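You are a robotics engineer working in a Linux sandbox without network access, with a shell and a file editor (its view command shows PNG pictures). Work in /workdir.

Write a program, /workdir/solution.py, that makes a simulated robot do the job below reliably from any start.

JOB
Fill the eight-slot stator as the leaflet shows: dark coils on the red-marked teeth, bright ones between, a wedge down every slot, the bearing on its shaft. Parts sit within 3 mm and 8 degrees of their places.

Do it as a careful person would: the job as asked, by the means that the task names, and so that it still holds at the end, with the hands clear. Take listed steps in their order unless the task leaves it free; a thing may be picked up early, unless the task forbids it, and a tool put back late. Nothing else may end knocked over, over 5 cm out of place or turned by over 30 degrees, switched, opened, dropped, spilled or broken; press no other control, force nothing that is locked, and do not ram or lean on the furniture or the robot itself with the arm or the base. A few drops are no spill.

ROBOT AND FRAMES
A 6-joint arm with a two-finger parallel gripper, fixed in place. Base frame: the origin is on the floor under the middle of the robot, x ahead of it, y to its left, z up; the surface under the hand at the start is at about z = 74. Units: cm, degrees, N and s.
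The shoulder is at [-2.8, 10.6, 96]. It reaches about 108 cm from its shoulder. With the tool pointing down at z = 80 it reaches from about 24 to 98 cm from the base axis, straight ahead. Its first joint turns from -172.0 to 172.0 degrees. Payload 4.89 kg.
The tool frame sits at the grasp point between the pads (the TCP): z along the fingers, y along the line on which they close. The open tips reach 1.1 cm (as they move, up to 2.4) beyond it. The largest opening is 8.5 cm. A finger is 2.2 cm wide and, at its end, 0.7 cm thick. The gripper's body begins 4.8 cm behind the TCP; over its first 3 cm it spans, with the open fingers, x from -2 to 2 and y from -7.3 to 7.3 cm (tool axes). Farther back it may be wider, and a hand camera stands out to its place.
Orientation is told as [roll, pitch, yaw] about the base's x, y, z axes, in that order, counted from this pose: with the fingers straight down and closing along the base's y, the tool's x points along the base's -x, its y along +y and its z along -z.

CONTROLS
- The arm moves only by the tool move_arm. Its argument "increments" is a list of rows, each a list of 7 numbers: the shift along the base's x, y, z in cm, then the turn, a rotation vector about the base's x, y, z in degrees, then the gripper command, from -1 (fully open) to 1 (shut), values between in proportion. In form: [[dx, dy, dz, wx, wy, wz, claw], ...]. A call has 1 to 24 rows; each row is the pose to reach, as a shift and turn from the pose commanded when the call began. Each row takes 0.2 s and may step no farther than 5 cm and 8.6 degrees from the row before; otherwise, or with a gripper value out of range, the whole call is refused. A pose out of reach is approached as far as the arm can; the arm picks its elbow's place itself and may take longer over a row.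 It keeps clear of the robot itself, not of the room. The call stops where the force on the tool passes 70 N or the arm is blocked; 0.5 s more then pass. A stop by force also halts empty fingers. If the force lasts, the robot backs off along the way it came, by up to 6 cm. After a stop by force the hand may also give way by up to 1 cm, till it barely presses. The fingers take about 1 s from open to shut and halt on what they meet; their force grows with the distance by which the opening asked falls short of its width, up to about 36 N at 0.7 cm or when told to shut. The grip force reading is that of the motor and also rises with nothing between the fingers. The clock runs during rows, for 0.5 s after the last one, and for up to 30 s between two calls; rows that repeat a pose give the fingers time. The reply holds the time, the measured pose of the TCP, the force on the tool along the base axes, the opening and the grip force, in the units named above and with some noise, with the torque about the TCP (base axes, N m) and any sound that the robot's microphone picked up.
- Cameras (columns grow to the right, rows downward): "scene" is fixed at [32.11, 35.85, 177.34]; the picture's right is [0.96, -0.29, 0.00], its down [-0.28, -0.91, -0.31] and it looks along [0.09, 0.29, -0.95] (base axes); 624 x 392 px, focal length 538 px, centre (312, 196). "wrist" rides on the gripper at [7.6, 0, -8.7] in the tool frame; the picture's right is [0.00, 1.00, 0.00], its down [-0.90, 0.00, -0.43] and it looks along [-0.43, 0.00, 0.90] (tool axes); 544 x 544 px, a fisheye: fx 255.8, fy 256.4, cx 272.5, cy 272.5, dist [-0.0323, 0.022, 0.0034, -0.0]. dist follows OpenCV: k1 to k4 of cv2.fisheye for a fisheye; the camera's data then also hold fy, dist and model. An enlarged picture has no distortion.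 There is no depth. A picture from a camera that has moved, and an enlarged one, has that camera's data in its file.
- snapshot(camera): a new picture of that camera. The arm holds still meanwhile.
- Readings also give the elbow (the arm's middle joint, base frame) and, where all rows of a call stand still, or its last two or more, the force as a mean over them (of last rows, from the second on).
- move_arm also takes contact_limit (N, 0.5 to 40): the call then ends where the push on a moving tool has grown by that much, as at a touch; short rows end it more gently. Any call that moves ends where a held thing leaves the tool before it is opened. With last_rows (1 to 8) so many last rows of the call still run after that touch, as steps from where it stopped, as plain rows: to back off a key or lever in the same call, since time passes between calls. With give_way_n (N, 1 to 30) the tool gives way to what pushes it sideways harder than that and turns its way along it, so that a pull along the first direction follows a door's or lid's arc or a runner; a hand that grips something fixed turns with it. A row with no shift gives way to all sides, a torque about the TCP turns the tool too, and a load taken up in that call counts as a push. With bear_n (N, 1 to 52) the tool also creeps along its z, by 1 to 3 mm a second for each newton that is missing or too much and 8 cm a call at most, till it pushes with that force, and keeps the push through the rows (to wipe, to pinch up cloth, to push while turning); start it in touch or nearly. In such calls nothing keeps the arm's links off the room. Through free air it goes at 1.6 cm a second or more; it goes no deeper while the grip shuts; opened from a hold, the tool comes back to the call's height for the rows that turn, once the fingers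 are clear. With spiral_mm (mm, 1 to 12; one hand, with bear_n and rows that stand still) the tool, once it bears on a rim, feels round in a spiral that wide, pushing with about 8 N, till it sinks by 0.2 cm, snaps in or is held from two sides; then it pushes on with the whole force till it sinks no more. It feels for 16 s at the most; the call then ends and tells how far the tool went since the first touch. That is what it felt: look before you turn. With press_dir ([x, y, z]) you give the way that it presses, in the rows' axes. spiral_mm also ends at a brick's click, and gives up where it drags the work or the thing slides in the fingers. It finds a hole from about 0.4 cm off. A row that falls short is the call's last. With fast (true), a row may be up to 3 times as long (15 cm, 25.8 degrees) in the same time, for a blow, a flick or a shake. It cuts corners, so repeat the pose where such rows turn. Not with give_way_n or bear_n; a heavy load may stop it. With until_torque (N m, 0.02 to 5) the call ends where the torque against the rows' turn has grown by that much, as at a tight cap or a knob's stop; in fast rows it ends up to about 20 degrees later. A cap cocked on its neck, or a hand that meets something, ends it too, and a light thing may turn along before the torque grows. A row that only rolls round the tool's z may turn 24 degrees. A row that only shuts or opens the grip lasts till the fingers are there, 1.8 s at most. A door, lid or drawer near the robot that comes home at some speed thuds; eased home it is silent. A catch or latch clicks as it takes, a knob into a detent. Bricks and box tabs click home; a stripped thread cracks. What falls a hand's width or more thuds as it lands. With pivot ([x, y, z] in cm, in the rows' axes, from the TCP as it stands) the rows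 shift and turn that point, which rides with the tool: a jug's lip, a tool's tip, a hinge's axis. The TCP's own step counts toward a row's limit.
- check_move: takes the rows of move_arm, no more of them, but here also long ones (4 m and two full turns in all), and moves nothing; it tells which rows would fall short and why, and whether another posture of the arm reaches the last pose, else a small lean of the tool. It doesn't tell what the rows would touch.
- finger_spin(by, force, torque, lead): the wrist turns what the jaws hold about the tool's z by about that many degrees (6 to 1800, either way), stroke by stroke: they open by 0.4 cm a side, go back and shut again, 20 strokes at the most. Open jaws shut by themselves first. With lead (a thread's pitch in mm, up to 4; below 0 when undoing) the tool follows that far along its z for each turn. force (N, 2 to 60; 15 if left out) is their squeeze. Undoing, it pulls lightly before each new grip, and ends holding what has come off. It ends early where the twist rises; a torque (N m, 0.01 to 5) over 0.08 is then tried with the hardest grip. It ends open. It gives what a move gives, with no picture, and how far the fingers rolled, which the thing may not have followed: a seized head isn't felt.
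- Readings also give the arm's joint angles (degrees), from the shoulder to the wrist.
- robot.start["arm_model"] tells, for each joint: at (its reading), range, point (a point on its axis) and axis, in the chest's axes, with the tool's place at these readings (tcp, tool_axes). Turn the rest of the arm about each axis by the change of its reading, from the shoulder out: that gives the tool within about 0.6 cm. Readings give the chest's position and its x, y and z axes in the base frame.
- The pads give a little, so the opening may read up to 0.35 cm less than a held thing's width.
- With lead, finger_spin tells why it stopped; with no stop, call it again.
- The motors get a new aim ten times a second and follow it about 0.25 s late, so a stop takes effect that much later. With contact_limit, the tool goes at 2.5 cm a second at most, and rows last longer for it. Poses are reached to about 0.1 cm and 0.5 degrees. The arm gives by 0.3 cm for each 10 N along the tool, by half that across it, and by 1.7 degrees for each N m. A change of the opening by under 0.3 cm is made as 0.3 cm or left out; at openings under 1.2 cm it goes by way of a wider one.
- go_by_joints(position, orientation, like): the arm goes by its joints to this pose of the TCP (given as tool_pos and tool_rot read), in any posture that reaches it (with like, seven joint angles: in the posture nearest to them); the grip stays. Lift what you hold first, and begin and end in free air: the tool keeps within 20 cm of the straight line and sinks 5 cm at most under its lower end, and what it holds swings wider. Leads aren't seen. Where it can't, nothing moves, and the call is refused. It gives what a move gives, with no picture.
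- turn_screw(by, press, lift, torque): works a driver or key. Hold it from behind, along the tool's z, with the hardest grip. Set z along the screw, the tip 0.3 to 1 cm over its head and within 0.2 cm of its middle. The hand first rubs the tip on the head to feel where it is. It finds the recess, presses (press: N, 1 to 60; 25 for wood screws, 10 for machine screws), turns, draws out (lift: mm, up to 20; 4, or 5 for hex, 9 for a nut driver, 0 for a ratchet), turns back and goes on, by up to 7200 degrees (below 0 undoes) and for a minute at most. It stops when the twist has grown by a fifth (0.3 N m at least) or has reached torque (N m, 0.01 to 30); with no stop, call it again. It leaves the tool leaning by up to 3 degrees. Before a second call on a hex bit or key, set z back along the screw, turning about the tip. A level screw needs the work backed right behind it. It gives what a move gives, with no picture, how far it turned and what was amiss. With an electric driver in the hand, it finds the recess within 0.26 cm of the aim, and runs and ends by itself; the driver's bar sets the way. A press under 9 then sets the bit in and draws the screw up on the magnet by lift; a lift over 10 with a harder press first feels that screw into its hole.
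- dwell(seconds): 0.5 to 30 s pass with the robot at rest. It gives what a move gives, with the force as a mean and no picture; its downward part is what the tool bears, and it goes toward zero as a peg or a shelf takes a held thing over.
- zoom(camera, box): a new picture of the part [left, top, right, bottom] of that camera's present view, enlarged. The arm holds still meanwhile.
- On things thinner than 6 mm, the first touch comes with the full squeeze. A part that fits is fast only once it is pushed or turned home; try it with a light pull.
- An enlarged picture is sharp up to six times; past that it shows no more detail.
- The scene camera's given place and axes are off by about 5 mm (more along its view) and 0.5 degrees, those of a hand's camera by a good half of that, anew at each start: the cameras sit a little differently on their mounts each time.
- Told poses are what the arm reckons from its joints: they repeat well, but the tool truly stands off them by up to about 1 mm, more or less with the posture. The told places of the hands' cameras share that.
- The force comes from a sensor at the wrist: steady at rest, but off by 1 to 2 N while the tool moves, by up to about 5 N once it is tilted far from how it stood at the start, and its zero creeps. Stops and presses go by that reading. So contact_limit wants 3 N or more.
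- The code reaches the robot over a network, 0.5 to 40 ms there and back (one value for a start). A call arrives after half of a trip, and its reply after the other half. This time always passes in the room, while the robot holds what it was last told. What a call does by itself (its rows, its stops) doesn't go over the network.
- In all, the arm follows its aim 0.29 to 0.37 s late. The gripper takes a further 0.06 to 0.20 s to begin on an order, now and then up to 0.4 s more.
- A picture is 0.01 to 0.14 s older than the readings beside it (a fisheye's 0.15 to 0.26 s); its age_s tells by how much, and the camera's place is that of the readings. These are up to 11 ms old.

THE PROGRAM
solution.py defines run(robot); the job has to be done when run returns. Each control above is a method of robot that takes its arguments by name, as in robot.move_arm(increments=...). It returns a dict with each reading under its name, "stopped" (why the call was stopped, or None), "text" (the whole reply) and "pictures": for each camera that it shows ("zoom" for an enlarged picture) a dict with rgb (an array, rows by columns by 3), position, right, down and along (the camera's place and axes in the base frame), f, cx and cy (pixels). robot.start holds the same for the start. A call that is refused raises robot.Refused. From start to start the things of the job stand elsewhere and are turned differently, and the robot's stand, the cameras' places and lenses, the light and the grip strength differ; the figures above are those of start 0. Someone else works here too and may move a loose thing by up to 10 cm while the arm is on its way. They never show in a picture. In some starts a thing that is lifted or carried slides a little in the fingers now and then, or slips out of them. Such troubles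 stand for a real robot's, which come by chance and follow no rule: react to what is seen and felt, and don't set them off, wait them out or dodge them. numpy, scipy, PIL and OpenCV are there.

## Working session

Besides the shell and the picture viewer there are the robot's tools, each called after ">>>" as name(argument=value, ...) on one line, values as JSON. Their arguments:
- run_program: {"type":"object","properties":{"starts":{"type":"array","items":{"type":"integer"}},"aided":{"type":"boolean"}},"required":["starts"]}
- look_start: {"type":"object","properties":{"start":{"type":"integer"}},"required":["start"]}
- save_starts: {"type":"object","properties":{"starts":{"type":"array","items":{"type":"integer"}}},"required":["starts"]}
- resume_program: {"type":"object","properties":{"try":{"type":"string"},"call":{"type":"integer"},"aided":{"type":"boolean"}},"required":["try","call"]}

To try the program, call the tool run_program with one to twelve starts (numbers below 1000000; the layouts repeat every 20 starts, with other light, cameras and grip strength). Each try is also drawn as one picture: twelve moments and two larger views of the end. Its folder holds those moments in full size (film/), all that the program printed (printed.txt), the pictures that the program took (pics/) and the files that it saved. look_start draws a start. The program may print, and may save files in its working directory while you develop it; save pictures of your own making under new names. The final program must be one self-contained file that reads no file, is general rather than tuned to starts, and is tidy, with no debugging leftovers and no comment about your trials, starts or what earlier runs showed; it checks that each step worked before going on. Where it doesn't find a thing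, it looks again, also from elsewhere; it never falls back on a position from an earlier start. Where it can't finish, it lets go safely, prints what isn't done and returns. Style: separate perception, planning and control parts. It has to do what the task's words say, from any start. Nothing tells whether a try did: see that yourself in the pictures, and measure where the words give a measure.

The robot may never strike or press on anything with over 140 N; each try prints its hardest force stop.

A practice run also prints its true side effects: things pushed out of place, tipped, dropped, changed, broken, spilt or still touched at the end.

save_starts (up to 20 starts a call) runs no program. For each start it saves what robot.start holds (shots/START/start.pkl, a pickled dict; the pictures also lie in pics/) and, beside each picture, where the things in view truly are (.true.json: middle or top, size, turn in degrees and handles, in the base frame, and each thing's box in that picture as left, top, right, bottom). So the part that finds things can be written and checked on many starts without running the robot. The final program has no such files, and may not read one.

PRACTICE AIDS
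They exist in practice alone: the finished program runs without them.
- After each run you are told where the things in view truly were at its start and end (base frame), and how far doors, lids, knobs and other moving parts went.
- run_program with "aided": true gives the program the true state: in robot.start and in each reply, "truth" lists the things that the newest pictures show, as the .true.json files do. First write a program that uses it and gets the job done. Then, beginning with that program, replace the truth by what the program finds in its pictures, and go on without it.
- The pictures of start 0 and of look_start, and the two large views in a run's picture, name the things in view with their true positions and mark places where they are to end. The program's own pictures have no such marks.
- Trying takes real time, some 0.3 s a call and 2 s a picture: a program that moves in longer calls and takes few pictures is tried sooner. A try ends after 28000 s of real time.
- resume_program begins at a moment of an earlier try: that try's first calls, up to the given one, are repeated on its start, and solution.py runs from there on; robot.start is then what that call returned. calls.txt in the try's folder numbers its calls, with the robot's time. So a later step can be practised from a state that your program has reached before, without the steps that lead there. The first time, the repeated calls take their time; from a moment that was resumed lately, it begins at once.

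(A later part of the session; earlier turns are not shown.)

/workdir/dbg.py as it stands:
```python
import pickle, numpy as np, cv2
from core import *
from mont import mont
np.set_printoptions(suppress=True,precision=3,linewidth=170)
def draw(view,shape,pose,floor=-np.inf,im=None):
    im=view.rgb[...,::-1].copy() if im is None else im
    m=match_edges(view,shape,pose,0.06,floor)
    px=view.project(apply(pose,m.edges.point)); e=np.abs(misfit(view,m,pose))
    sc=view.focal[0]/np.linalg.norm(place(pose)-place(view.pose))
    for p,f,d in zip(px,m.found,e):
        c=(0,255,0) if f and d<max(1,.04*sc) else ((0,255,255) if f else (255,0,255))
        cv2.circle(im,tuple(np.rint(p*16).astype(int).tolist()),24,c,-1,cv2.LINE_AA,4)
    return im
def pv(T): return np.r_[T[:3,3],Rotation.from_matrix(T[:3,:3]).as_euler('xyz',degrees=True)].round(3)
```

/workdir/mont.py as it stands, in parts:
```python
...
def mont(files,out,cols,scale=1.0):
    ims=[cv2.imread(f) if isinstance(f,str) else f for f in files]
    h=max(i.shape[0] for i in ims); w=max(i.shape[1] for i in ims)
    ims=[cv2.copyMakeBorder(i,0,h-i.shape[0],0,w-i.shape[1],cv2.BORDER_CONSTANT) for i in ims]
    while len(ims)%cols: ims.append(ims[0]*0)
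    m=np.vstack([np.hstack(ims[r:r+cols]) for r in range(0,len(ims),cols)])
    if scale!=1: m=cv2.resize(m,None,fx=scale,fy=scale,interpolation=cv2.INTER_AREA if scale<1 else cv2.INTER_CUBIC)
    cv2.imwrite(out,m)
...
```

>>> run_program(starts=[171,172,173,174,175,176,177,178,179,180,181,182])

```text
start 171: the program ran to its end; ended at 1289 s after 941 calls; force stops 0; side effects: none; picture: runs/034_start171/film.png
truly, at the start (base frame, cm): dark running coil middle [56.5, 53.0, 77.4], turned 0.0 degrees; broad bamboo wedge middle [56.5, 6.0, 76.8], turned 0.0 degrees; bright starting coil middle [63.5, 53.0, 77.4], turned 0.0 degrees; broad bamboo wedge middle [56.5, 1.0, 76.8], turned 0.0 degrees; dark running coil middle [63.5, 48.0, 77.4], turned 0.0 degrees; broad bamboo wedge middle [56.5, -4.0, 76.8], turned 0.0 degrees; bright starting coil middle [56.5, 48.0, 77.4], turned 0.0 degrees; broad bamboo wedge middle [56.5, -9.0, 76.8], turned 0.0 degrees; dark running coil middle [56.5, 43.0, 77.4], turned 0.0 degrees; broad bamboo wedge middle [63.5, 6.0, 76.8], turned 0.0 degrees; bright starting coil middle [63.5, 43.0, 77.4], turned 0.0 degrees; broad bamboo wedge middle [63.5, 1.0, 76.8], turned 0.0 degrees; dark running coil middle [63.5, 38.0, 77.4], turned 0.0 degrees; broad bamboo wedge middle [63.5, -4.0, 76.8], turned 0.0 degrees; bright starting coil middle [56.5, 38.0, 77.4], turned 0.0 degrees; broad bamboo wedge middle [63.5, -9.0, 76.8], turned 0.0 degrees
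truly, at the end (base frame, cm): dark running coil middle [58.0, 26.3, 82.1], turned -90.0 degrees; broad bamboo wedge middle [60.1, 27.0, 82.8], turned 68.0 degrees; bright starting coil middle [54.9, 19.0, 82.1], turned 45.0 degrees; broad bamboo wedge middle [63.0, 24.1, 82.8], turned 22.0 degrees; dark running coil middle [58.0, 17.8, 82.1], turned -92.0 degrees; broad bamboo wedge middle [63.0, 19.9, 82.8], turned -22.0 degrees; bright starting coil middle [61.1, 19.0, 82.1], turned -48.0 degrees; broad bamboo wedge middle [60.0, 17.0, 82.8], turned 113.0 degrees; dark running coil middle [62.3, 22.0, 82.1], turned -1.0 degrees; broad bamboo wedge middle [55.9, 27.0, 82.8], turned -67.0 degrees; bright starting coil middle [54.9, 25.0, 82.1], turned -46.0 degrees; broad bamboo wedge middle [52.9, 24.1, 82.8], turned -24.0 degrees; dark running coil middle [53.7, 22.0, 82.1], turned 3.0 degrees; broad bamboo wedge middle [53.0, 19.9, 82.8], turned 22.0 degrees; bright starting coil middle [61.1, 25.1, 82.1], turned 45.0 degrees; broad bamboo wedge middle [55.9, 17.0, 82.8], turned 68.0 degrees
The stator is filled.

start 172: the program ran to its end; ended at 1050 s after 836 calls; force stops 0; side effects: none; picture: runs/034_start172/film.png
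truly, at the start (base frame, cm): dark running coil middle [56.5, 43.0, 77.4], turned 0.0 degrees; broad bamboo wedge middle [56.5, -4.0, 76.8], turned 0.0 degrees; bright starting coil middle [63.5, 43.0, 77.4], turned 0.0 degrees; broad bamboo wedge middle [56.5, -9.0, 76.8], turned 0.0 degrees; dark running coil middle [63.5, 38.0, 77.4], turned 0.0 degrees; broad bamboo wedge middle [56.5, -14.0, 76.8], turned 0.0 degrees; bright starting coil middle [56.5, 38.0, 77.4], turned 0.0 degrees; broad bamboo wedge middle [56.5, -19.0, 76.8], turned 0.0 degrees; dark running coil middle [56.5, 33.0, 77.4], turned 0.0 degrees; broad bamboo wedge middle [63.5, -4.0, 76.8], turned 0.0 degrees; bright starting coil middle [63.5, 33.0, 77.4], turned 0.0 degrees; broad bamboo wedge middle [63.5, -9.0, 76.8], turned 0.0 degrees; dark running coil middle [63.5, 28.0, 77.4], turned 0.0 degrees; broad bamboo wedge middle [63.5, -14.0, 76.8], turned 0.0 degrees; bright starting coil middle [56.5, 28.0, 77.4], turned 0.0 degrees; broad bamboo wedge middle [63.5, -19.0, 76.8], turned 0.0 degrees
truly, at the end (base frame, cm): dark running coil middle [57.9, 16.2, 82.1], turned -89.0 degrees; broad bamboo wedge middle [63.0, 14.2, 82.8], turned 24.0 degrees; bright starting coil middle [55.2, 9.0, 82.1], turned 46.0 degrees; broad bamboo wedge middle [63.1, 10.1, 82.8], turned -22.0 degrees; dark running coil middle [58.2, 7.8, 82.1], turned -89.0 degrees; broad bamboo wedge middle [60.0, 17.1, 82.8], turned 69.0 degrees; bright starting coil middle [61.0, 9.1, 82.1], turned -44.0 degrees; broad bamboo wedge middle [60.2, 7.1, 82.8], turned 114.0 degrees; dark running coil middle [62.2, 12.2, 82.1], turned 1.0 degrees; broad bamboo wedge middle [52.9, 14.0, 82.8], turned -22.0 degrees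; bright starting coil middle [55.0, 15.0, 82.1], turned -44.0 degrees; broad bamboo wedge middle [53.0, 9.8, 82.8], turned 23.0 degrees; dark running coil middle [53.8, 11.9, 82.1], turned 1.0 degrees; broad bamboo wedge middle [55.8, 17.0, 82.8], turned 114.0 degrees; bright starting coil middle [60.9, 15.1, 82.1], turned 46.0 degrees; broad bamboo wedge middle [56.0, 7.0, 82.8], turned 69.0 degrees
The stator is filled.

start 173: the program ran to its end; ended at 1441 s after 944 calls; force stops 0; side effects: none; picture: runs/034_start173/film.png
truly, at the start (base frame, cm): dark running coil middle [16.6, 91.6, 77.4], turned 45.0 degrees; broad bamboo wedge middle [49.9, 58.3, 76.8], turned 45.0 degrees; bright starting coil middle [21.6, 96.5, 77.4], turned 45.0 degrees; broad bamboo wedge middle [53.4, 54.8, 76.8], turned 45.0 degrees; dark running coil middle [25.1, 93.0, 77.4], turned 45.0 degrees; broad bamboo wedge middle [56.9, 51.3, 76.8], turned 45.0 degrees; bright starting coil middle [20.2, 88.0, 77.4], turned 45.0 degrees; broad bamboo wedge middle [60.5, 47.7, 76.8], turned 45.0 degrees; dark running coil middle [23.7, 84.5, 77.4], turned 45.0 degrees; broad bamboo wedge middle [54.8, 63.3, 76.8], turned 45.0 degrees; bright starting coil middle [28.6, 89.4, 77.4], turned 45.0 degrees; broad bamboo wedge middle [58.3, 59.7, 76.8], turned 45.0 degrees; dark running coil middle [32.2, 85.9, 77.4], turned 45.0 degrees; broad bamboo wedge middle [61.9, 56.2, 76.8], turned 45.0 degrees; bright starting coil middle [27.2, 81.0, 77.4], turned 45.0 degrees; broad bamboo wedge middle [65.4, 52.7, 76.8], turned 45.0 degrees
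truly, at the end (base frame, cm): dark running coil middle [36.6, 73.6, 82.1], turned -45.0 degrees; broad bamboo wedge middle [37.5, 75.8, 82.8], turned 112.0 degrees; bright starting coil middle [39.6, 66.5, 82.1], turned 90.0 degrees; broad bamboo wedge middle [41.7, 65.6, 82.8], turned -67.0 degrees; dark running coil middle [42.6, 67.8, 82.1], turned 135.0 degrees; broad bamboo wedge middle [41.6, 75.7, 82.8], turned 67.0 degrees; bright starting coil middle [43.8, 70.6, 82.1], turned 0.0 degrees; broad bamboo wedge middle [44.6, 72.8, 82.8], turned 22.0 degrees; dark running coil middle [42.5, 73.7, 82.1], turned 45.0 degrees; broad bamboo wedge middle [34.6, 72.8, 82.8], turned -23.0 degrees; bright starting coil middle [35.4, 70.7, 82.1], turned 180.0 degrees; broad bamboo wedge middle [34.6, 68.6, 82.8], turned 22.0 degrees; dark running coil middle [36.6, 67.7, 82.1], turned 45.0 degrees; broad bamboo wedge middle [44.6, 68.6, 82.8], turned -22.0 degrees; bright starting coil middle [39.6, 74.9, 82.1], turned 90.0 degrees; broad bamboo wedge middle [37.5, 65.7, 82.8], turned 68.0 degrees
The stator is filled.

start 174: the program ran to its end; ended at 1071 s after 805 calls; force stops 0; side effects: none; picture: runs/034_start174/film.png
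truly, at the start (base frame, cm): dark running coil middle [23.7, 77.4, 77.4], turned 45.0 degrees; broad bamboo wedge middle [56.9, 44.2, 76.8], turned 45.0 degrees; bright starting coil middle [28.6, 82.4, 77.4], turned 45.0 degrees; broad bamboo wedge middle [60.5, 40.7, 76.8], turned 45.0 degrees; dark running coil middle [32.2, 78.8, 77.4], turned 45.0 degrees; broad bamboo wedge middle [64.0, 37.1, 76.8], turned 45.0 degrees; bright starting coil middle [27.2, 73.9, 77.4], turned 45.0 degrees; broad bamboo wedge middle [67.5, 33.6, 76.8], turned 45.0 degrees; dark running coil middle [30.8, 70.4, 77.4], turned 45.0 degrees; broad bamboo wedge middle [61.9, 49.1, 76.8], turned 45.0 degrees; bright starting coil middle [35.7, 75.3, 77.4], turned 45.0 degrees; broad bamboo wedge middle [65.4, 45.6, 76.8], turned 45.0 degrees; dark running coil middle [39.2, 71.8, 77.4], turned 45.0 degrees; broad bamboo wedge middle [68.9, 42.1, 76.8], turned 45.0 degrees; bright starting coil middle [34.3, 66.8, 77.4], turned 45.0 degrees; broad bamboo wedge middle [72.5, 38.5, 76.8], turned 45.0 degrees
truly, at the end (base frame, cm): dark running coil middle [43.7, 59.5, 82.1], turned -45.0 degrees; broad bamboo wedge middle [48.7, 61.6, 82.8], turned 68.0 degrees; bright starting coil middle [46.8, 52.3, 82.1], turned 90.0 degrees; broad bamboo wedge middle [51.7, 58.7, 82.8], turned 23.0 degrees; dark running coil middle [49.6, 53.5, 82.1], turned -45.0 degrees; broad bamboo wedge middle [44.6, 61.5, 82.8], turned 113.0 degrees; bright starting coil middle [50.9, 56.5, 82.1], turned 0.0 degrees; broad bamboo wedge middle [51.8, 54.5, 82.8], turned -22.0 degrees; dark running coil middle [49.7, 59.5, 82.1], turned 45.0 degrees; broad bamboo wedge middle [41.7, 54.4, 82.8],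 turned 23.0 degrees; bright starting coil middle [42.5, 56.5, 82.1], turned 0.0 degrees; broad bamboo wedge middle [44.6, 51.5, 82.8], turned 68.0 degrees; dark running coil middle [43.8, 53.5, 82.1], turned 45.0 degrees; broad bamboo wedge middle [41.6, 58.6, 82.8], turned 158.0 degrees; bright starting coil middle [46.7, 60.7, 82.1], turned 90.0 degrees; broad bamboo wedge middle [48.8, 51.5, 82.8], turned 113.0 degrees
The stator is filled.

start 175: the program ran to its end; ended at 1073 s after 831 calls; force stops 0; side effects: none; picture: runs/034_start175/film.png
truly, at the start (base frame, cm): dark running coil middle [6.0, 81.0, 77.4], turned 45.0 degrees; broad bamboo wedge middle [39.2, 47.7, 76.8], turned 45.0 degrees; bright starting coil middle [11.0, 85.9, 77.4], turned 45.0 degrees; broad bamboo wedge middle [42.8, 44.2, 76.8], turned 45.0 degrees; dark running coil middle [14.5, 82.4, 77.4], turned 45.0 degrees; broad bamboo wedge middle [46.3, 40.7, 76.8], turned 45.0 degrees; bright starting coil middle [9.5, 77.4, 77.4], turned 45.0 degrees; broad bamboo wedge middle [49.9, 37.1, 76.8], turned 45.0 degrees; dark running coil middle [13.1, 73.9, 77.4], turned 45.0 degrees; broad bamboo wedge middle [44.2, 52.7, 76.8], turned 45.0 degrees; bright starting coil middle [18.0, 78.8, 77.4], turned 45.0 degrees; broad bamboo wedge middle [47.7, 49.1, 76.8], turned 45.0 degrees; dark running coil middle [21.6, 75.3, 77.4], turned 45.0 degrees; broad bamboo wedge middle [51.3, 45.6, 76.8], turned 45.0 degrees; bright starting coil middle [16.6, 70.4, 77.4], turned 45.0 degrees; broad bamboo wedge middle [54.8, 42.1, 76.8], turned 45.0 degrees
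truly, at the end (base frame, cm): dark running coil middle [26.0, 63.2, 82.1], turned -43.0 degrees; broad bamboo wedge middle [34.0, 58.0, 82.8], turned -22.0 degrees; bright starting coil middle [28.9, 55.9, 82.1], turned 91.0 degrees; broad bamboo wedge middle [26.9, 65.1, 82.8], turned 113.0 degrees; dark running coil middle [32.0, 57.2, 82.1], turned -45.0 degrees; broad bamboo wedge middle [31.1, 65.2, 82.8], turned 68.0 degrees; bright starting coil middle [33.2, 60.1, 82.1], turned 2.0 degrees; broad bamboo wedge middle [34.0, 62.2, 82.8], turned 23.0 degrees; dark running coil middle [31.9, 63.1, 82.1], turned 44.0 degrees; broad bamboo wedge middle [31.0, 55.1, 82.8], turned 113.0 degrees; bright starting coil middle [24.7, 60.1, 82.1], turned 1.0 degrees; broad bamboo wedge middle [23.9, 62.2, 82.8], turned -22.0 degrees; dark running coil middle [25.9, 57.0, 82.1], turned 45.0 degrees; broad bamboo wedge middle [26.9, 55.0, 82.8], turned 68.0 degrees; bright starting coil middle [29.0, 64.5, 82.1], turned 91.0 degrees; broad bamboo wedge middle [23.9, 58.0, 82.8], turned 22.0 degrees
The stator is filled.

start 176: the program ran to its end; ended at 1430 s after 852 calls; force stops 0; side effects: none; picture: runs/034_start176/film.png
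truly, at the start (base frame, cm): dark running coil middle [56.5, 48.0, 77.4], turned 0.0 degrees; broad bamboo wedge middle [56.5, 1.0, 76.8], turned 0.0 degrees; bright starting coil middle [63.5, 48.0, 77.4], turned 0.0 degrees; broad bamboo wedge middle [56.5, -4.0, 76.8], turned 0.0 degrees; dark running coil middle [63.5, 43.0, 77.4], turned 0.0 degrees; broad bamboo wedge middle [56.5, -9.0, 76.8], turned 0.0 degrees; bright starting coil middle [56.5, 43.0, 77.4], turned 0.0 degrees; broad bamboo wedge middle [56.5, -14.0, 76.8], turned 0.0 degrees; dark running coil middle [56.5, 38.0, 77.4], turned 0.0 degrees; broad bamboo wedge middle [63.5, 1.0, 76.8], turned 0.0 degrees; bright starting coil middle [63.5, 38.0, 77.4], turned 0.0 degrees; broad bamboo wedge middle [63.5, -4.0, 76.8], turned 0.0 degrees; dark running coil middle [63.5, 33.0, 77.4], turned 0.0 degrees; broad bamboo wedge middle [63.5, -9.0, 76.8], turned 0.0 degrees; bright starting coil middle [56.5, 33.0, 77.4], turned 0.0 degrees; broad bamboo wedge middle [63.5, -14.0, 76.8], turned 0.0 degrees
truly, at the end (base frame, cm): dark running coil middle [58.0, 21.2, 82.1], turned -90.0 degrees; broad bamboo wedge middle [63.0, 19.0, 82.8], turned 23.0 degrees; bright starting coil middle [55.0, 14.0, 82.1], turned 45.0 degrees; broad bamboo wedge middle [63.0, 14.9, 82.8], turned -23.0 degrees; dark running coil middle [57.9, 12.8, 82.1], turned -90.0 degrees; broad bamboo wedge middle [60.1, 22.1, 82.8], turned 67.0 degrees; bright starting coil middle [61.0, 14.1, 82.1], turned -45.0 degrees; broad bamboo wedge middle [60.0, 12.0, 82.8], turned 112.0 degrees; dark running coil middle [62.2, 17.0, 82.1], turned 0.0 degrees; broad bamboo wedge middle [52.9, 14.9, 82.8], turned 23.0 degrees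; bright starting coil middle [55.0, 20.0, 82.1], turned -45.0 degrees; broad bamboo wedge middle [52.2, 14.8, 75.6], turned -3.0 degrees; dark running coil middle [53.8, 17.0, 82.1], turned 0.0 degrees; broad bamboo wedge middle [53.0, 19.2, 82.8], turned -21.0 degrees; bright starting coil middle [60.9, 20.0, 82.1], turned 45.0 degrees; broad bamboo wedge middle [55.9, 22.1, 82.8], turned 112.0 degrees
Stopped: a wedge would not go to its place
Not done: wedge on slot 6, bearing on the shaft

start 177: the program ran to its end; ended at 1087 s after 829 calls; force stops 0; side effects: none; picture: runs/034_start177/film.png
truly, at the start (base frame, cm): dark running coil middle [27.2, 81.0, 77.4], turned 45.0 degrees; broad bamboo wedge middle [60.5, 47.7, 76.8], turned 45.0 degrees; bright starting coil middle [32.2, 85.9, 77.4], turned 45.0 degrees; broad bamboo wedge middle [64.0, 44.2, 76.8], turned 45.0 degrees; dark running coil middle [35.7, 82.4, 77.4], turned 45.0 degrees; broad bamboo wedge middle [67.5, 40.7, 76.8], turned 45.0 degrees; bright starting coil middle [30.8, 77.4, 77.4], turned 45.0 degrees; broad bamboo wedge middle [71.1, 37.1, 76.8], turned 45.0 degrees; dark running coil middle [34.3, 73.9, 77.4], turned 45.0 degrees; broad bamboo wedge middle [65.4, 52.7, 76.8], turned 45.0 degrees; bright starting coil middle [39.2, 78.8, 77.4], turned 45.0 degrees; broad bamboo wedge middle [68.9, 49.1, 76.8], turned 45.0 degrees; dark running coil middle [42.8, 75.3, 77.4], turned 45.0 degrees; broad bamboo wedge middle [72.5, 45.6, 76.8], turned 45.0 degrees; bright starting coil middle [37.8, 70.4, 77.4], turned 45.0 degrees; broad bamboo wedge middle [76.0, 42.1, 76.8], turned 45.0 degrees
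truly, at the end (base frame, cm): dark running coil middle [53.2, 63.1, 82.1], turned 46.0 degrees; broad bamboo wedge middle [52.2, 65.2, 82.8], turned 68.0 degrees; bright starting coil middle [50.3, 55.9, 82.1], turned 91.0 degrees; broad bamboo wedge middle [55.3, 62.3, 82.8], turned 23.0 degrees; dark running coil middle [47.2, 63.0, 82.1], turned -44.0 degrees; broad bamboo wedge middle [48.1, 65.1, 82.8], turned 114.0 degrees; bright starting coil middle [54.4, 60.1, 82.1], turned 1.0 degrees; broad bamboo wedge middle [55.3, 58.1, 82.8], turned -22.0 degrees; dark running coil middle [53.3, 57.2, 82.1], turned -44.0 degrees; broad bamboo wedge middle [48.2, 55.0, 82.8], turned 68.0 degrees; bright starting coil middle [46.0, 60.0, 82.1], turned 1.0 degrees; broad bamboo wedge middle [45.2, 57.9, 82.8], turned 23.0 degrees; dark running coil middle [47.3, 57.0, 82.1], turned 46.0 degrees; broad bamboo wedge middle [45.2, 62.1, 82.8], turned -22.0 degrees; bright starting coil middle [50.2, 64.3, 82.1], turned 91.0 degrees; broad bamboo wedge middle [52.4, 55.1, 82.8], turned 113.0 degrees
The stator is filled.

start 178: the program ran to its end; ended at 1090 s after 856 calls; force stops 0; side effects: none; picture: runs/034_start178/film.png
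truly, at the start (base frame, cm): dark running coil middle [6.0, 88.0, 77.4], turned 45.0 degrees; broad bamboo wedge middle [39.2, 54.8, 76.8], turned 45.0 degrees; bright starting coil middle [11.0, 93.0, 77.4], turned 45.0 degrees; broad bamboo wedge middle [42.8, 51.3, 76.8], turned 45.0 degrees; dark running coil middle [14.5, 89.4, 77.4], turned 45.0 degrees; broad bamboo wedge middle [46.3, 47.7, 76.8], turned 45.0 degrees; bright starting coil middle [9.5, 84.5, 77.4], turned 45.0 degrees; broad bamboo wedge middle [49.9, 44.2, 76.8], turned 45.0 degrees; dark running coil middle [13.1, 81.0, 77.4], turned 45.0 degrees; broad bamboo wedge middle [44.2, 59.8, 76.8], turned 45.0 degrees; bright starting coil middle [18.0, 85.9, 77.4], turned 45.0 degrees; broad bamboo wedge middle [47.7, 56.2, 76.8], turned 45.0 degrees; dark running coil middle [21.6, 82.4, 77.4], turned 45.0 degrees; broad bamboo wedge middle [51.3, 52.7, 76.8], turned 45.0 degrees; bright starting coil middle [16.6, 77.4, 77.4], turned 45.0 degrees; broad bamboo wedge middle [54.8, 49.1, 76.8], turned 45.0 degrees
truly, at the end (base frame, cm): dark running coil middle [25.9, 70.2, 82.1], turned -44.0 degrees; broad bamboo wedge middle [34.0, 65.1, 82.8], turned -22.0 degrees; bright starting coil middle [29.0, 62.9, 82.1], turned 92.0 degrees; broad bamboo wedge middle [26.9, 72.2, 82.8], turned 113.0 degrees; dark running coil middle [32.0, 64.2, 82.1], turned -43.0 degrees; broad bamboo wedge middle [34.1, 69.3, 82.8], turned 22.0 degrees; bright starting coil middle [33.4, 67.2, 82.1], turned 0.0 degrees; broad bamboo wedge middle [31.1, 72.2, 82.8], turned 67.0 degrees; dark running coil middle [32.0, 70.1, 82.1], turned 45.0 degrees; broad bamboo wedge middle [31.1, 62.1, 82.8], turned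 112.0 degrees; bright starting coil middle [24.6, 67.1, 82.1], turned 0.0 degrees; broad bamboo wedge middle [23.9, 69.2, 82.8], turned -23.0 degrees; dark running coil middle [26.0, 64.1, 82.1], turned 48.0 degrees; broad bamboo wedge middle [23.9, 65.1, 82.8], turned 23.0 degrees; bright starting coil middle [29.0, 71.3, 82.1], turned 90.0 degrees; broad bamboo wedge middle [26.9, 62.2, 82.8], turned 68.0 degrees
The stator is filled.

start 179: the program ran to its end; ended at 1119 s after 801 calls; force stops 0; side effects: none; picture: runs/034_start179/film.png
truly, at the start (base frame, cm): dark running coil middle [20.2, 81.0, 77.4], turned 45.0 degrees; broad bamboo wedge middle [53.4, 47.7, 76.8], turned 45.0 degrees; bright starting coil middle [25.1, 85.9, 77.4], turned 45.0 degrees; broad bamboo wedge middle [56.9, 44.2, 76.8], turned 45.0 degrees; dark running coil middle [28.6, 82.4, 77.4], turned 45.0 degrees; broad bamboo wedge middle [60.5, 40.7, 76.8], turned 45.0 degrees; bright starting coil middle [23.7, 77.4, 77.4], turned 45.0 degrees; broad bamboo wedge middle [64.0, 37.1, 76.8], turned 45.0 degrees; dark running coil middle [27.2, 73.9, 77.4], turned 45.0 degrees; broad bamboo wedge middle [58.3, 52.7, 76.8], turned 45.0 degrees; bright starting coil middle [32.2, 78.8, 77.4], turned 45.0 degrees; broad bamboo wedge middle [61.9, 49.1, 76.8], turned 45.0 degrees; dark running coil middle [35.7, 75.3, 77.4], turned 45.0 degrees; broad bamboo wedge middle [65.4, 45.6, 76.8], turned 45.0 degrees; bright starting coil middle [30.8, 70.4, 77.4], turned 45.0 degrees; broad bamboo wedge middle [68.9, 42.1, 76.8], turned 45.0 degrees
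truly, at the end (base frame, cm): dark running coil middle [40.2, 63.2, 82.1], turned -46.0 degrees; broad bamboo wedge middle [45.4, 65.1, 82.8], turned 67.0 degrees; bright starting coil middle [43.1, 55.9, 82.1], turned 89.0 degrees; broad bamboo wedge middle [48.2, 62.1, 82.8], turned 21.0 degrees; dark running coil middle [46.0, 57.0, 82.1], turned -46.0 degrees; broad bamboo wedge middle [41.2, 65.2, 82.8], turned 111.0 degrees; bright starting coil middle [47.3, 60.1, 82.1], turned -1.0 degrees; broad bamboo wedge middle [48.1, 57.9, 82.8], turned -24.0 degrees; dark running coil middle [46.2, 63.0, 82.1], turned 43.0 degrees; broad bamboo wedge middle [38.1, 58.2, 82.8], turned 21.0 degrees; bright starting coil middle [38.9, 60.3, 82.1], turned -1.0 degrees; broad bamboo wedge middle [40.9, 55.1, 82.8], turned 66.0 degrees; dark running coil middle [40.1, 57.3, 82.1], turned 44.0 degrees; broad bamboo wedge middle [38.2, 62.4, 82.8], turned 157.0 degrees; bright starting coil middle [43.3, 64.3, 82.1], turned 89.0 degrees; broad bamboo wedge middle [45.1, 55.1, 82.8], turned 111.0 degrees
The stator is filled.

start 180: the program ran to its end; ended at 1000 s after 796 calls; force stops 0; side effects: none; picture: runs/034_start180/film.png
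truly, at the start (base frame, cm): dark running coil middle [23.7, 77.4, 77.4], turned 45.0 degrees; broad bamboo wedge middle [56.9, 44.2, 76.8], turned 45.0 degrees; bright starting coil middle [28.6, 82.4, 77.4], turned 45.0 degrees; broad bamboo wedge middle [60.5, 40.7, 76.8], turned 45.0 degrees; dark running coil middle [32.2, 78.8, 77.4], turned 45.0 degrees; broad bamboo wedge middle [64.0, 37.1, 76.8], turned 45.0 degrees; bright starting coil middle [27.2, 73.9, 77.4], turned 45.0 degrees; broad bamboo wedge middle [67.5, 33.6, 76.8], turned 45.0 degrees; dark running coil middle [30.8, 70.4, 77.4], turned 45.0 degrees; broad bamboo wedge middle [61.9, 49.1, 76.8], turned 45.0 degrees; bright starting coil middle [35.7, 75.3, 77.4], turned 45.0 degrees; broad bamboo wedge middle [65.4, 45.6, 76.8], turned 45.0 degrees; dark running coil middle [39.2, 71.8, 77.4], turned 45.0 degrees; broad bamboo wedge middle [68.9, 42.1, 76.8], turned 45.0 degrees; bright starting coil middle [34.3, 66.8, 77.4], turned 45.0 degrees; broad bamboo wedge middle [72.5, 38.5, 76.8], turned 45.0 degrees
truly, at the end (base frame, cm): dark running coil middle [43.7, 59.5, 82.1], turned -45.0 degrees; broad bamboo wedge middle [48.8, 61.6, 82.8], turned 68.0 degrees; bright starting coil middle [46.8, 52.4, 82.1], turned 90.0 degrees; broad bamboo wedge middle [51.8, 58.6, 82.8], turned 22.0 degrees; dark running coil middle [49.6, 53.5, 82.1], turned -45.0 degrees; broad bamboo wedge middle [44.6, 61.6, 82.8], turned 113.0 degrees; bright starting coil middle [50.9, 56.6, 82.1], turned 0.0 degrees; broad bamboo wedge middle [51.8, 54.5, 82.8], turned -22.0 degrees; dark running coil middle [49.7, 59.6, 82.1], turned 45.0 degrees; broad bamboo wedge middle [41.7, 54.5, 82.8],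 turned 24.0 degrees; bright starting coil middle [42.5, 56.5, 82.1], turned 0.0 degrees; broad bamboo wedge middle [44.6, 51.5, 82.8], turned 68.0 degrees; dark running coil middle [43.7, 53.7, 82.1], turned 45.0 degrees; broad bamboo wedge middle [41.7, 58.6, 82.8], turned 158.0 degrees; bright starting coil middle [46.7, 60.8, 82.1], turned 90.0 degrees; broad bamboo wedge middle [48.8, 51.5, 82.8], turned 113.0 degrees
The stator is filled.

start 181: the program ran to its end; ended at 1174 s after 861 calls; force stops 0; side effects: none; picture: runs/034_start181/film.png
truly, at the start (base frame, cm): dark running coil middle [13.1, 88.0, 77.4], turned 45.0 degrees; broad bamboo wedge middle [46.3, 54.8, 76.8], turned 45.0 degrees; bright starting coil middle [18.0, 93.0, 77.4], turned 45.0 degrees; broad bamboo wedge middle [49.9, 51.3, 76.8], turned 45.0 degrees; dark running coil middle [21.6, 89.4, 77.4], turned 45.0 degrees; broad bamboo wedge middle [53.4, 47.7, 76.8], turned 45.0 degrees; bright starting coil middle [16.6, 84.5, 77.4], turned 45.0 degrees; broad bamboo wedge middle [56.9, 44.2, 76.8], turned 45.0 degrees; dark running coil middle [20.2, 81.0, 77.4], turned 45.0 degrees; broad bamboo wedge middle [51.3, 59.8, 76.8], turned 45.0 degrees; bright starting coil middle [25.1, 85.9, 77.4], turned 45.0 degrees; broad bamboo wedge middle [54.8, 56.2, 76.8], turned 45.0 degrees; dark running coil middle [28.6, 82.4, 77.4], turned 45.0 degrees; broad bamboo wedge middle [58.3, 52.7, 76.8], turned 45.0 degrees; bright starting coil middle [23.7, 77.4, 77.4], turned 45.0 degrees; broad bamboo wedge middle [61.9, 49.1, 76.8], turned 45.0 degrees
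truly, at the end (base frame, cm): dark running coil middle [33.2, 70.2, 82.1], turned -46.0 degrees; broad bamboo wedge middle [41.1, 64.9, 82.8], turned -23.0 degrees; bright starting coil middle [35.9, 62.9, 82.1], turned 89.0 degrees; broad bamboo wedge middle [34.1, 72.3, 82.8], turned 111.0 degrees; dark running coil middle [39.0, 64.1, 82.1], turned -46.0 degrees; broad bamboo wedge middle [38.3, 72.1, 82.8], turned 66.0 degrees; bright starting coil middle [40.3, 67.1, 82.1], turned -1.0 degrees; broad bamboo wedge middle [41.2, 69.1, 82.8], turned 21.0 degrees; dark running coil middle [39.1, 70.1, 82.1], turned 44.0 degrees; broad bamboo wedge middle [38.1, 62.0, 82.8], turned 111.0 degrees; bright starting coil middle [31.9, 67.3, 82.1], turned -1.0 degrees; broad bamboo wedge middle [31.1, 69.4, 82.8], turned -24.0 degrees; dark running coil middle [33.0, 64.3, 82.1], turned 44.0 degrees; broad bamboo wedge middle [33.9, 62.2, 82.8], turned 66.0 degrees; bright starting coil middle [36.2, 71.3, 82.1], turned 89.0 degrees; broad bamboo wedge middle [31.0, 65.2, 82.8], turned 21.0 degrees
The stator is filled.

start 182: the program ran to its end; ended at 1112 s after 821 calls; force stops 0; side effects: none; picture: runs/034_start182/film.png
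truly, at the start (base frame, cm): dark running coil middle [20.2, 88.0, 77.4], turned 45.0 degrees; broad bamboo wedge middle [53.4, 54.8, 76.8], turned 45.0 degrees; bright starting coil middle [25.1, 93.0, 77.4], turned 45.0 degrees; broad bamboo wedge middle [56.9, 51.3, 76.8], turned 45.0 degrees; dark running coil middle [28.6, 89.4, 77.4], turned 45.0 degrees; broad bamboo wedge middle [60.5, 47.7, 76.8], turned 45.0 degrees; bright starting coil middle [23.7, 84.5, 77.4], turned 45.0 degrees; broad bamboo wedge middle [64.0, 44.2, 76.8], turned 45.0 degrees; dark running coil middle [27.2, 81.0, 77.4], turned 45.0 degrees; broad bamboo wedge middle [58.3, 59.7, 76.8], turned 45.0 degrees; bright starting coil middle [32.2, 85.9, 77.4], turned 45.0 degrees; broad bamboo wedge middle [61.9, 56.2, 76.8], turned 45.0 degrees; dark running coil middle [35.7, 82.4, 77.4], turned 45.0 degrees; broad bamboo wedge middle [65.4, 52.7, 76.8], turned 45.0 degrees; bright starting coil middle [30.8, 77.4, 77.4], turned 45.0 degrees; broad bamboo wedge middle [68.9, 49.1, 76.8], turned 45.0 degrees
truly, at the end (base frame, cm): dark running coil middle [40.2, 70.3, 82.1], turned -46.0 degrees; broad bamboo wedge middle [41.1, 72.2, 82.8], turned 111.0 degrees; bright starting coil middle [43.1, 63.0, 82.1], turned 89.0 degrees; broad bamboo wedge middle [45.3, 72.2, 82.8], turned 66.0 degrees; dark running coil middle [46.0, 64.2, 82.1], turned 134.0 degrees; broad bamboo wedge middle [48.2, 69.2, 82.8], turned 22.0 degrees; bright starting coil middle [47.3, 67.2, 82.1], turned -1.0 degrees; broad bamboo wedge middle [48.1, 65.0, 82.8], turned -24.0 degrees; dark running coil middle [46.2, 70.1, 82.1], turned 44.0 degrees; broad bamboo wedge middle [40.9, 62.2, 82.8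], turned 66.0 degrees; bright starting coil middle [38.9, 67.3, 82.1], turned -1.0 degrees; broad bamboo wedge middle [38.1, 65.2, 82.8], turned 22.0 degrees; dark running coil middle [40.1, 64.2, 82.1], turned 44.0 degrees; broad bamboo wedge middle [45.1, 62.2, 82.8], turned 112.0 degrees; bright starting coil middle [43.1, 71.4, 82.1], turned 89.0 degrees; broad bamboo wedge middle [38.1, 69.4, 82.8], turned 157.0 degrees
The stator is filled.
```

```bash
cd /workdir && ls runs/034_start176 runs/034_start176/film | head -40; ls runs/034_start176/pics | wc -l; tail -5 runs/034_start176/calls.txt | cut -c1-200; cat lg.py | head -60
```

```text
runs/034_start176:
calls.txt
film
film.png
pics
printed.txt
solution.py

runs/034_start176/film:
00_0s.png
01_38s.png
02_111s.png
03_161s.png
04_227s.png
05_321s.png
06_492s.png
07_674s.png
08_850s.png
09_1009s.png
10_1275s.png
11_1430s.png
304
848 1421.9 s zoom
849 1423.4 s move_arm
850 1423.4 s zoom
851 1426.1 s move_arm
852 1429.8 s move_arm
import pickle,sys,json,glob,os
from dbg import *
def folder(run): return run if os.path.isdir(run) else 'runs/'+run
def load(run): 
    d=folder(run); return d,pickle.load(open(d+'/log.pkl','rb'))
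_t={}
def tape(d):
    d=folder(d)
    if d not in _t: _t[d]=pickle.load(open(d+'/tape.pkl','rb'))
    return _t[d]
def picture(d,n):
    p=list(tape(d)[n][2]['pictures'].values())[-1]; return {**p,'rgb':cv2.imdecode(p['rgb'],1)}
def view(d,L,n):
    v=View.of(picture(d,n)); s=tape(d)[0][2]; st=View.of(s['pictures']['wrist'])
    e=[e for e in L if e['tag']=='stator'][-1]; mount=e.get('mount',inverse(frame(*s['tool_pos'],*s['tool_rot']))@st.pose)
    v.pose=shifted(v.pose,-e.get('bias',0*UP)); v.hand=v.pose@inverse(mount); v.pose=v.pose@e['offset']; return v
def sheet(run,first,last,out='pics/a.png',size=256,cols=6):
    ims=[]
    for n,(name,a,r) in enumerate(tape(run)):
        if first<=n<=last and r.get('pictures'):
            im=cv2.resize(picture(run,n)['rgb'][...,::-1],(size,size),interpolation=cv2.INTER_AREA); cv2.putText(im,str(n),(3,16),0,0.55,(0,255,0),2); ims.append(im)
    mont(ims,out,min(cols,len(ims)))
def calls(run,first,last):
    for n,(name,a,r) in enumerate(tape(run)):
        if first<=n<=last:
            if 'tool_pos' in r and name=='move_arm': print(n,len(a['increments']),np.round(a['increments'][-1],2).tolist(),'->',r['tool_pos'],r['tool_rot'],'F',r.get('mean force',r['contact_force']),'g',r['finger_gap'],(r['stopped'] or '')[:60],r.get('sound') or '')
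            else: print(n,name)
```

View /workdir/runs/034_start176/film.png

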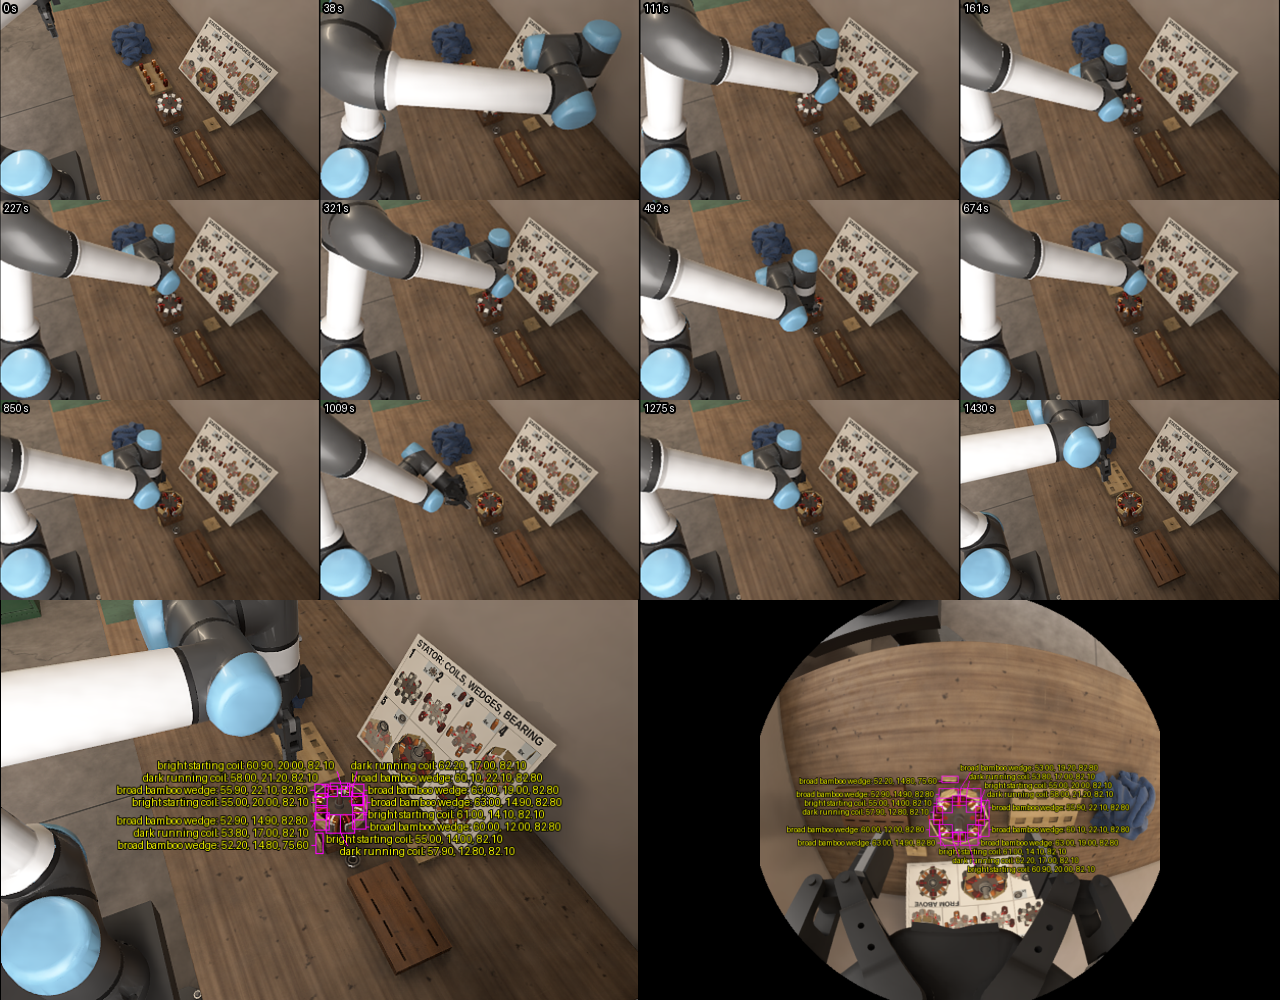

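```bash
cd /workdir && ls runs/034_start176/pics | tail -70 | tr '\n' ' '; echo; awk '$1>=700' runs/034_start176/calls.txt | awk '{printf "%s:%s:%s ", $1,$2,substr($4,1,1)}'; echo; cat src/z_dev.py; cat hook_old.py; cat mont.py
```

```text
786_zoom.json 786_zoom.png 797_zoom.json 797_zoom.png 799_zoom.json 799_zoom.png 801_zoom.json 801_zoom.png 803_zoom.json 803_zoom.png 805_zoom.json 805_zoom.png 807_zoom.json 807_zoom.png 818_zoom.json 818_zoom.png 820_zoom.json 820_zoom.png 822_zoom.json 822_zoom.png 824_zoom.json 824_zoom.png 826_zoom.json 826_zoom.png 829_zoom.json 829_zoom.png 839_zoom.json 839_zoom.png 841_zoom.json 841_zoom.png 844_zoom.json 844_zoom.png 846_zoom.json 846_zoom.png 848_zoom.json 848_zoom.png 850_zoom.json 850_zoom.png 860_zoom.json 860_zoom.png 862_zoom.json 862_zoom.png 865_zoom.json 865_zoom.png 867_zoom.json 867_zoom.png 869_zoom.json 869_zoom.png 871_zoom.json 871_zoom.png 881_zoom.json 881_zoom.png 883_zoom.json 883_zoom.png 886_zoom.json 886_zoom.png 888_zoom.json 888_zoom.png 890_zoom.json 890_zoom.png 892_zoom.json 892_zoom.png 902_zoom.json 902_zoom.png 904_zoom.json 904_zoom.png 907_zoom.json 907_zoom.png 909_zoom.json 909_zoom.png 
700:957.4:m 701:958.3:m 702:959.1:m 703:960.0:m 704:960.8:m 705:961.7:m 706:962.5:m 707:963.4:m 708:964.3:m 709:965.1:m 710:966.4:m 711:967.9:m 712:969.1:m 713:970.8:m 714:971.6:m 715:972.5:m 716:973.3:m 717:974.2:m 718:975.0:m 719:975.9:m 720:976.8:m 721:977.6:m 722:978.5:m 723:979.4:m 724:980.2:m 725:981.1:m 726:982.7:m 727:984.4:m 728:984.4:z 729:985.9:m 730:985.9:z 731:988.4:m 732:988.4:z 733:989.9:m 734:989.9:z 735:1009.0:m 736:1011.3:m 737:1014.0:m 738:1017.6:m 739:1018.5:m 740:1021.5:m 741:1023.4:m 742:1028.3:m 743:1031.4:m 744:1031.4:z 745:1033.3:m 746:1033.3:z 747:1056.2:m 748:1056.2:z 749:1057.7:m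 750:1057.7:z 751:1060.6:m 752:1060.6:z 753:1062.1:m 754:1062.1:z 755:1078.1:m 756:1080.4:m 757:1083.0:m 758:1086.5:m 759:1087.3:m 760:1090.2:m 761:1092.1:m 762:1097.0:m 763:1100.1:m 764:1100.1:z 765:1102.0:m 766:1102.0:z 767:1129.5:m 768:1129.5:z 769:1131.0:m 770:1131.0:z 771:1133.8:m 772:1133.8:z 773:1135.3:m 774:1135.3:z 775:1155.3:m 776:1157.6:m 777:1160.3:m 778:1163.7:m 779:1164.6:m 780:1167.4:m 781:1169.3:m 782:1174.2:m 783:1177.3:m 784:1177.3:z 785:1179.2:m 786:1179.2:z 787:1203.4:m 788:1203.4:z 789:1204.9:m 790:1204.9:z 791:1207.7:m 792:1207.7:z 793:1209.2:m 794:1209.2:z 795:1226.4:m 796:1228.7:m 797:1231.3:m 798:1234.8:m 799:1235.7:m 800:1238.5:m 801:1240.4:m 802:1245.3:m 803:1248.4:m 804:1248.4:z 805:1250.3:m 806:1250.3:z 807:1275.4:m 808:1275.4:z 809:1276.9:m 810:1276.9:z 811:1279.4:m 812:1279.4:z 813:1280.9:m 814:1280.9:z 815:1299.8:m 816:1302.0:m 817:1304.7:m 818:1308.1:m 819:1309.0:m 820:1311.9:m 821:1313.7:m 822:1318.7:m 823:1321.7:m 824:1321.7:z 825:1323.6:m 826:1323.6:z 827:1350.0:m 828:1350.0:z 829:1351.7:m 830:1351.7:z 831:1354.3:m 832:1354.3:z 833:1355.8:m 834:1355.8:z 835:1371.0:m 836:1373.2:m 837:1375.9:m 838:1379.6:m 839:1380.4:m 840:1383.3:m 841:1385.2:m 842:1390.1:m 843:1393.2:m 844:1393.2:z 845:1395.1:m 846:1395.1:z 847:1421.9:m 848:1421.9:z 849:1423.4:m 850:1423.4:z 851:1426.1:m 852:1429.8:m 


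# ---------------- development footer ----------------
import pickle, time, traceback, json, glob, os
LOG = []; TAPE = []
STATE = {'calls': 0, 'reply': None, 'truth': None, 'pics': [], 'n': 0}
def pv(T): return np.r_[T[:3,3],Rotation.from_matrix(T[:3,:3]).as_euler('xyz',degrees=True)].round(2).tolist()
def plain(v):
    if isinstance(v,(tuple,list)): return [plain(x) for x in v]
    return v
def note(tag, **kw):
    kw = {k: plain(v) for k, v in kw.items()}
    r = STATE['reply'] or {}
    LOG.append(dict(tag=tag, call=STATE['calls'], pics=STATE['pics'], truth=STATE['truth'], reply={k:v for k,v in r.items() if k not in ('pictures','truth','text')}, **kw))
    STATE['pics'] = []
def packed(r):
    r = dict(r)
    if r.get('pictures'): r['pictures'] = {k: {**p, 'rgb': cv2.imencode('.png', np.ascontiguousarray(p['rgb']))[1]} for k, p in r['pictures'].items()}
    return r
def unpacked(r):
    r = dict(r)
    if r.get('pictures'): r['pictures'] = {k: {**p, 'rgb': cv2.imdecode(p['rgb'], 1)} for k, p in r['pictures'].items()}
    return r
class Spy:
    def __init__(s, robot, tape=None, upto=0):
        s._r = robot; s.tape = tape; s.upto = upto; s.Refused = robot.Refused; s.warned = False
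        s.start = unpacked(tape[0][2]) if tape else robot.start
        STATE['truth'] = s.start.get('truth'); TAPE.append(('start', None, packed(s.start)))
    def __getattr__(s, name):
        def g(**kw):
            k = STATE['calls'] + 1
            if k <= s.upto:
                n, a, r = s.tape[k]; r = unpacked(r)
                same = n == name and a.keys() == kw.keys() and all(np.shape(a[x]) == np.shape(kw[x]) and (a[x] == kw[x] if isinstance(a[x], str) else np.allclose(a[x], kw[x], atol=0.05)) for x in a)
                if not same and not s.warned: s.warned = True; print('tape differs at call', k, name, n)
            else:
                r = getattr(s._r, name)(**kw)
            STATE['calls'] = k; TAPE.append((name, kw, packed(r)))
            if r.get('truth') is not None: STATE['truth'] = r['truth']
            if r.get('pictures'): STATE['pics'].append(k)
            if 'tool_pos' in r:
                STATE['reply'] = r
                if r['stopped'] or r.get('sound') or 'leant' in r['text']: note('event', stopped=r['stopped'], text=r['text'])
            return r
        return g
_run = run
def run(robot):
    t = time.time(); tape, upto = None, 0
    if os.path.exists('/workdir/resume.json') and robot.start['time_s'] > 0:
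        c = json.load(open('/workdir/resume.json')); tape, upto = pickle.load(open(f"/workdir/runs/{c['try']}/tape.pkl", 'rb')), c['call']
    if os.path.exists('/workdir/hook.py'): exec(open('/workdir/hook.py').read(), globals())
    try: _run(Spy(robot, tape, upto))
    except Exception: print(traceback.format_exc()[-900:])
    note('end')
    pickle.dump(LOG, open('log.pkl', 'wb')); pickle.dump(TAPE, open('tape.pkl', 'wb'))
    print('real', round(time.time() - t), [(e['call'], e['tag']) for e in LOG if e['tag'] in ('gone','lost','astray') or 'leant' in e.get('text','') or e.get('slid')][:10])
import re as _re, textwrap as _tw
def _old_until(bak, names, upto):
    src=open(f'/workdir/bak/{bak}/g_job.py').read()
    for name in names:
        m=_re.search(r'^    def %s\(.*?(?=^    def |^    # ---)'%name,src,_re.S|_re.M); scope={}
        exec(_tw.dedent(m.group(0)),globals(),scope)
        def mk(old,new): return lambda *a,**k:(old if STATE['calls']<upto else new)(*a,**k)
        setattr(Job,name,mk(scope[name],getattr(Job,name)))
_old_until('src_v8',['hints','search','put_down'],json.load(open('/workdir/resume.json'))['call'])
import sys,cv2,numpy as np
def mont(files,out,cols,scale=1.0):
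    ims=[cv2.imread(f) if isinstance(f,str) else f for f in files]
    h=max(i.shape[0] for i in ims); w=max(i.shape[1] for i in ims)
    ims=[cv2.copyMakeBorder(i,0,h-i.shape[0],0,w-i.shape[1],cv2.BORDER_CONSTANT) for i in ims]
    while len(ims)%cols: ims.append(ims[0]*0)
    m=np.vstack([np.hstack(ims[r:r+cols]) for r in range(0,len(ims),cols)])
    if scale!=1: m=cv2.resize(m,None,fx=scale,fy=scale,interpolation=cv2.INTER_AREA if scale<1 else cv2.INTER_CUBIC)
    cv2.imwrite(out,m)
if __name__=='__main__':
    mont(sys.argv[4:],sys.argv[1],int(sys.argv[2]),float(sys.argv[3]))
```

```bash
cd /workdir && python - <<'E'
import glob,cv2
from mont import mont
fs=sorted(glob.glob('runs/034_start176/pics/*.png'))
fs=[f for f in fs if int(f.split('/')[-1][:3])>=660]
print([f.split('/')[-1][:3] for f in fs])
sel=fs[:30]+fs[-6:]
ims=[]
for f in sel:
    im=cv2.resize(cv2.imread(f),(250,250),interpolation=cv2.INTER_AREA); cv2.putText(im,f.split('/')[-1][:3],(3,16),0,0.55,(0,255,0),2); ims.append(im)
mont(ims,'pics/a.png',6)
E
```

```text
['660', '670', '672', '675', '677', '679', '681', '683', '685', '693', '694', '703', '704', '734', '736', '738', '740', '749', '750', '780', '782', '784', '786', '797', '799', '801', '803', '805', '807', '818', '820', '822', '824', '826', '829', '839', '841', '844', '846', '848', '850', '860', '862', '865', '867', '869', '871', '881', '883', '886', '888', '890', '892', '902', '904', '907', '909']
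```

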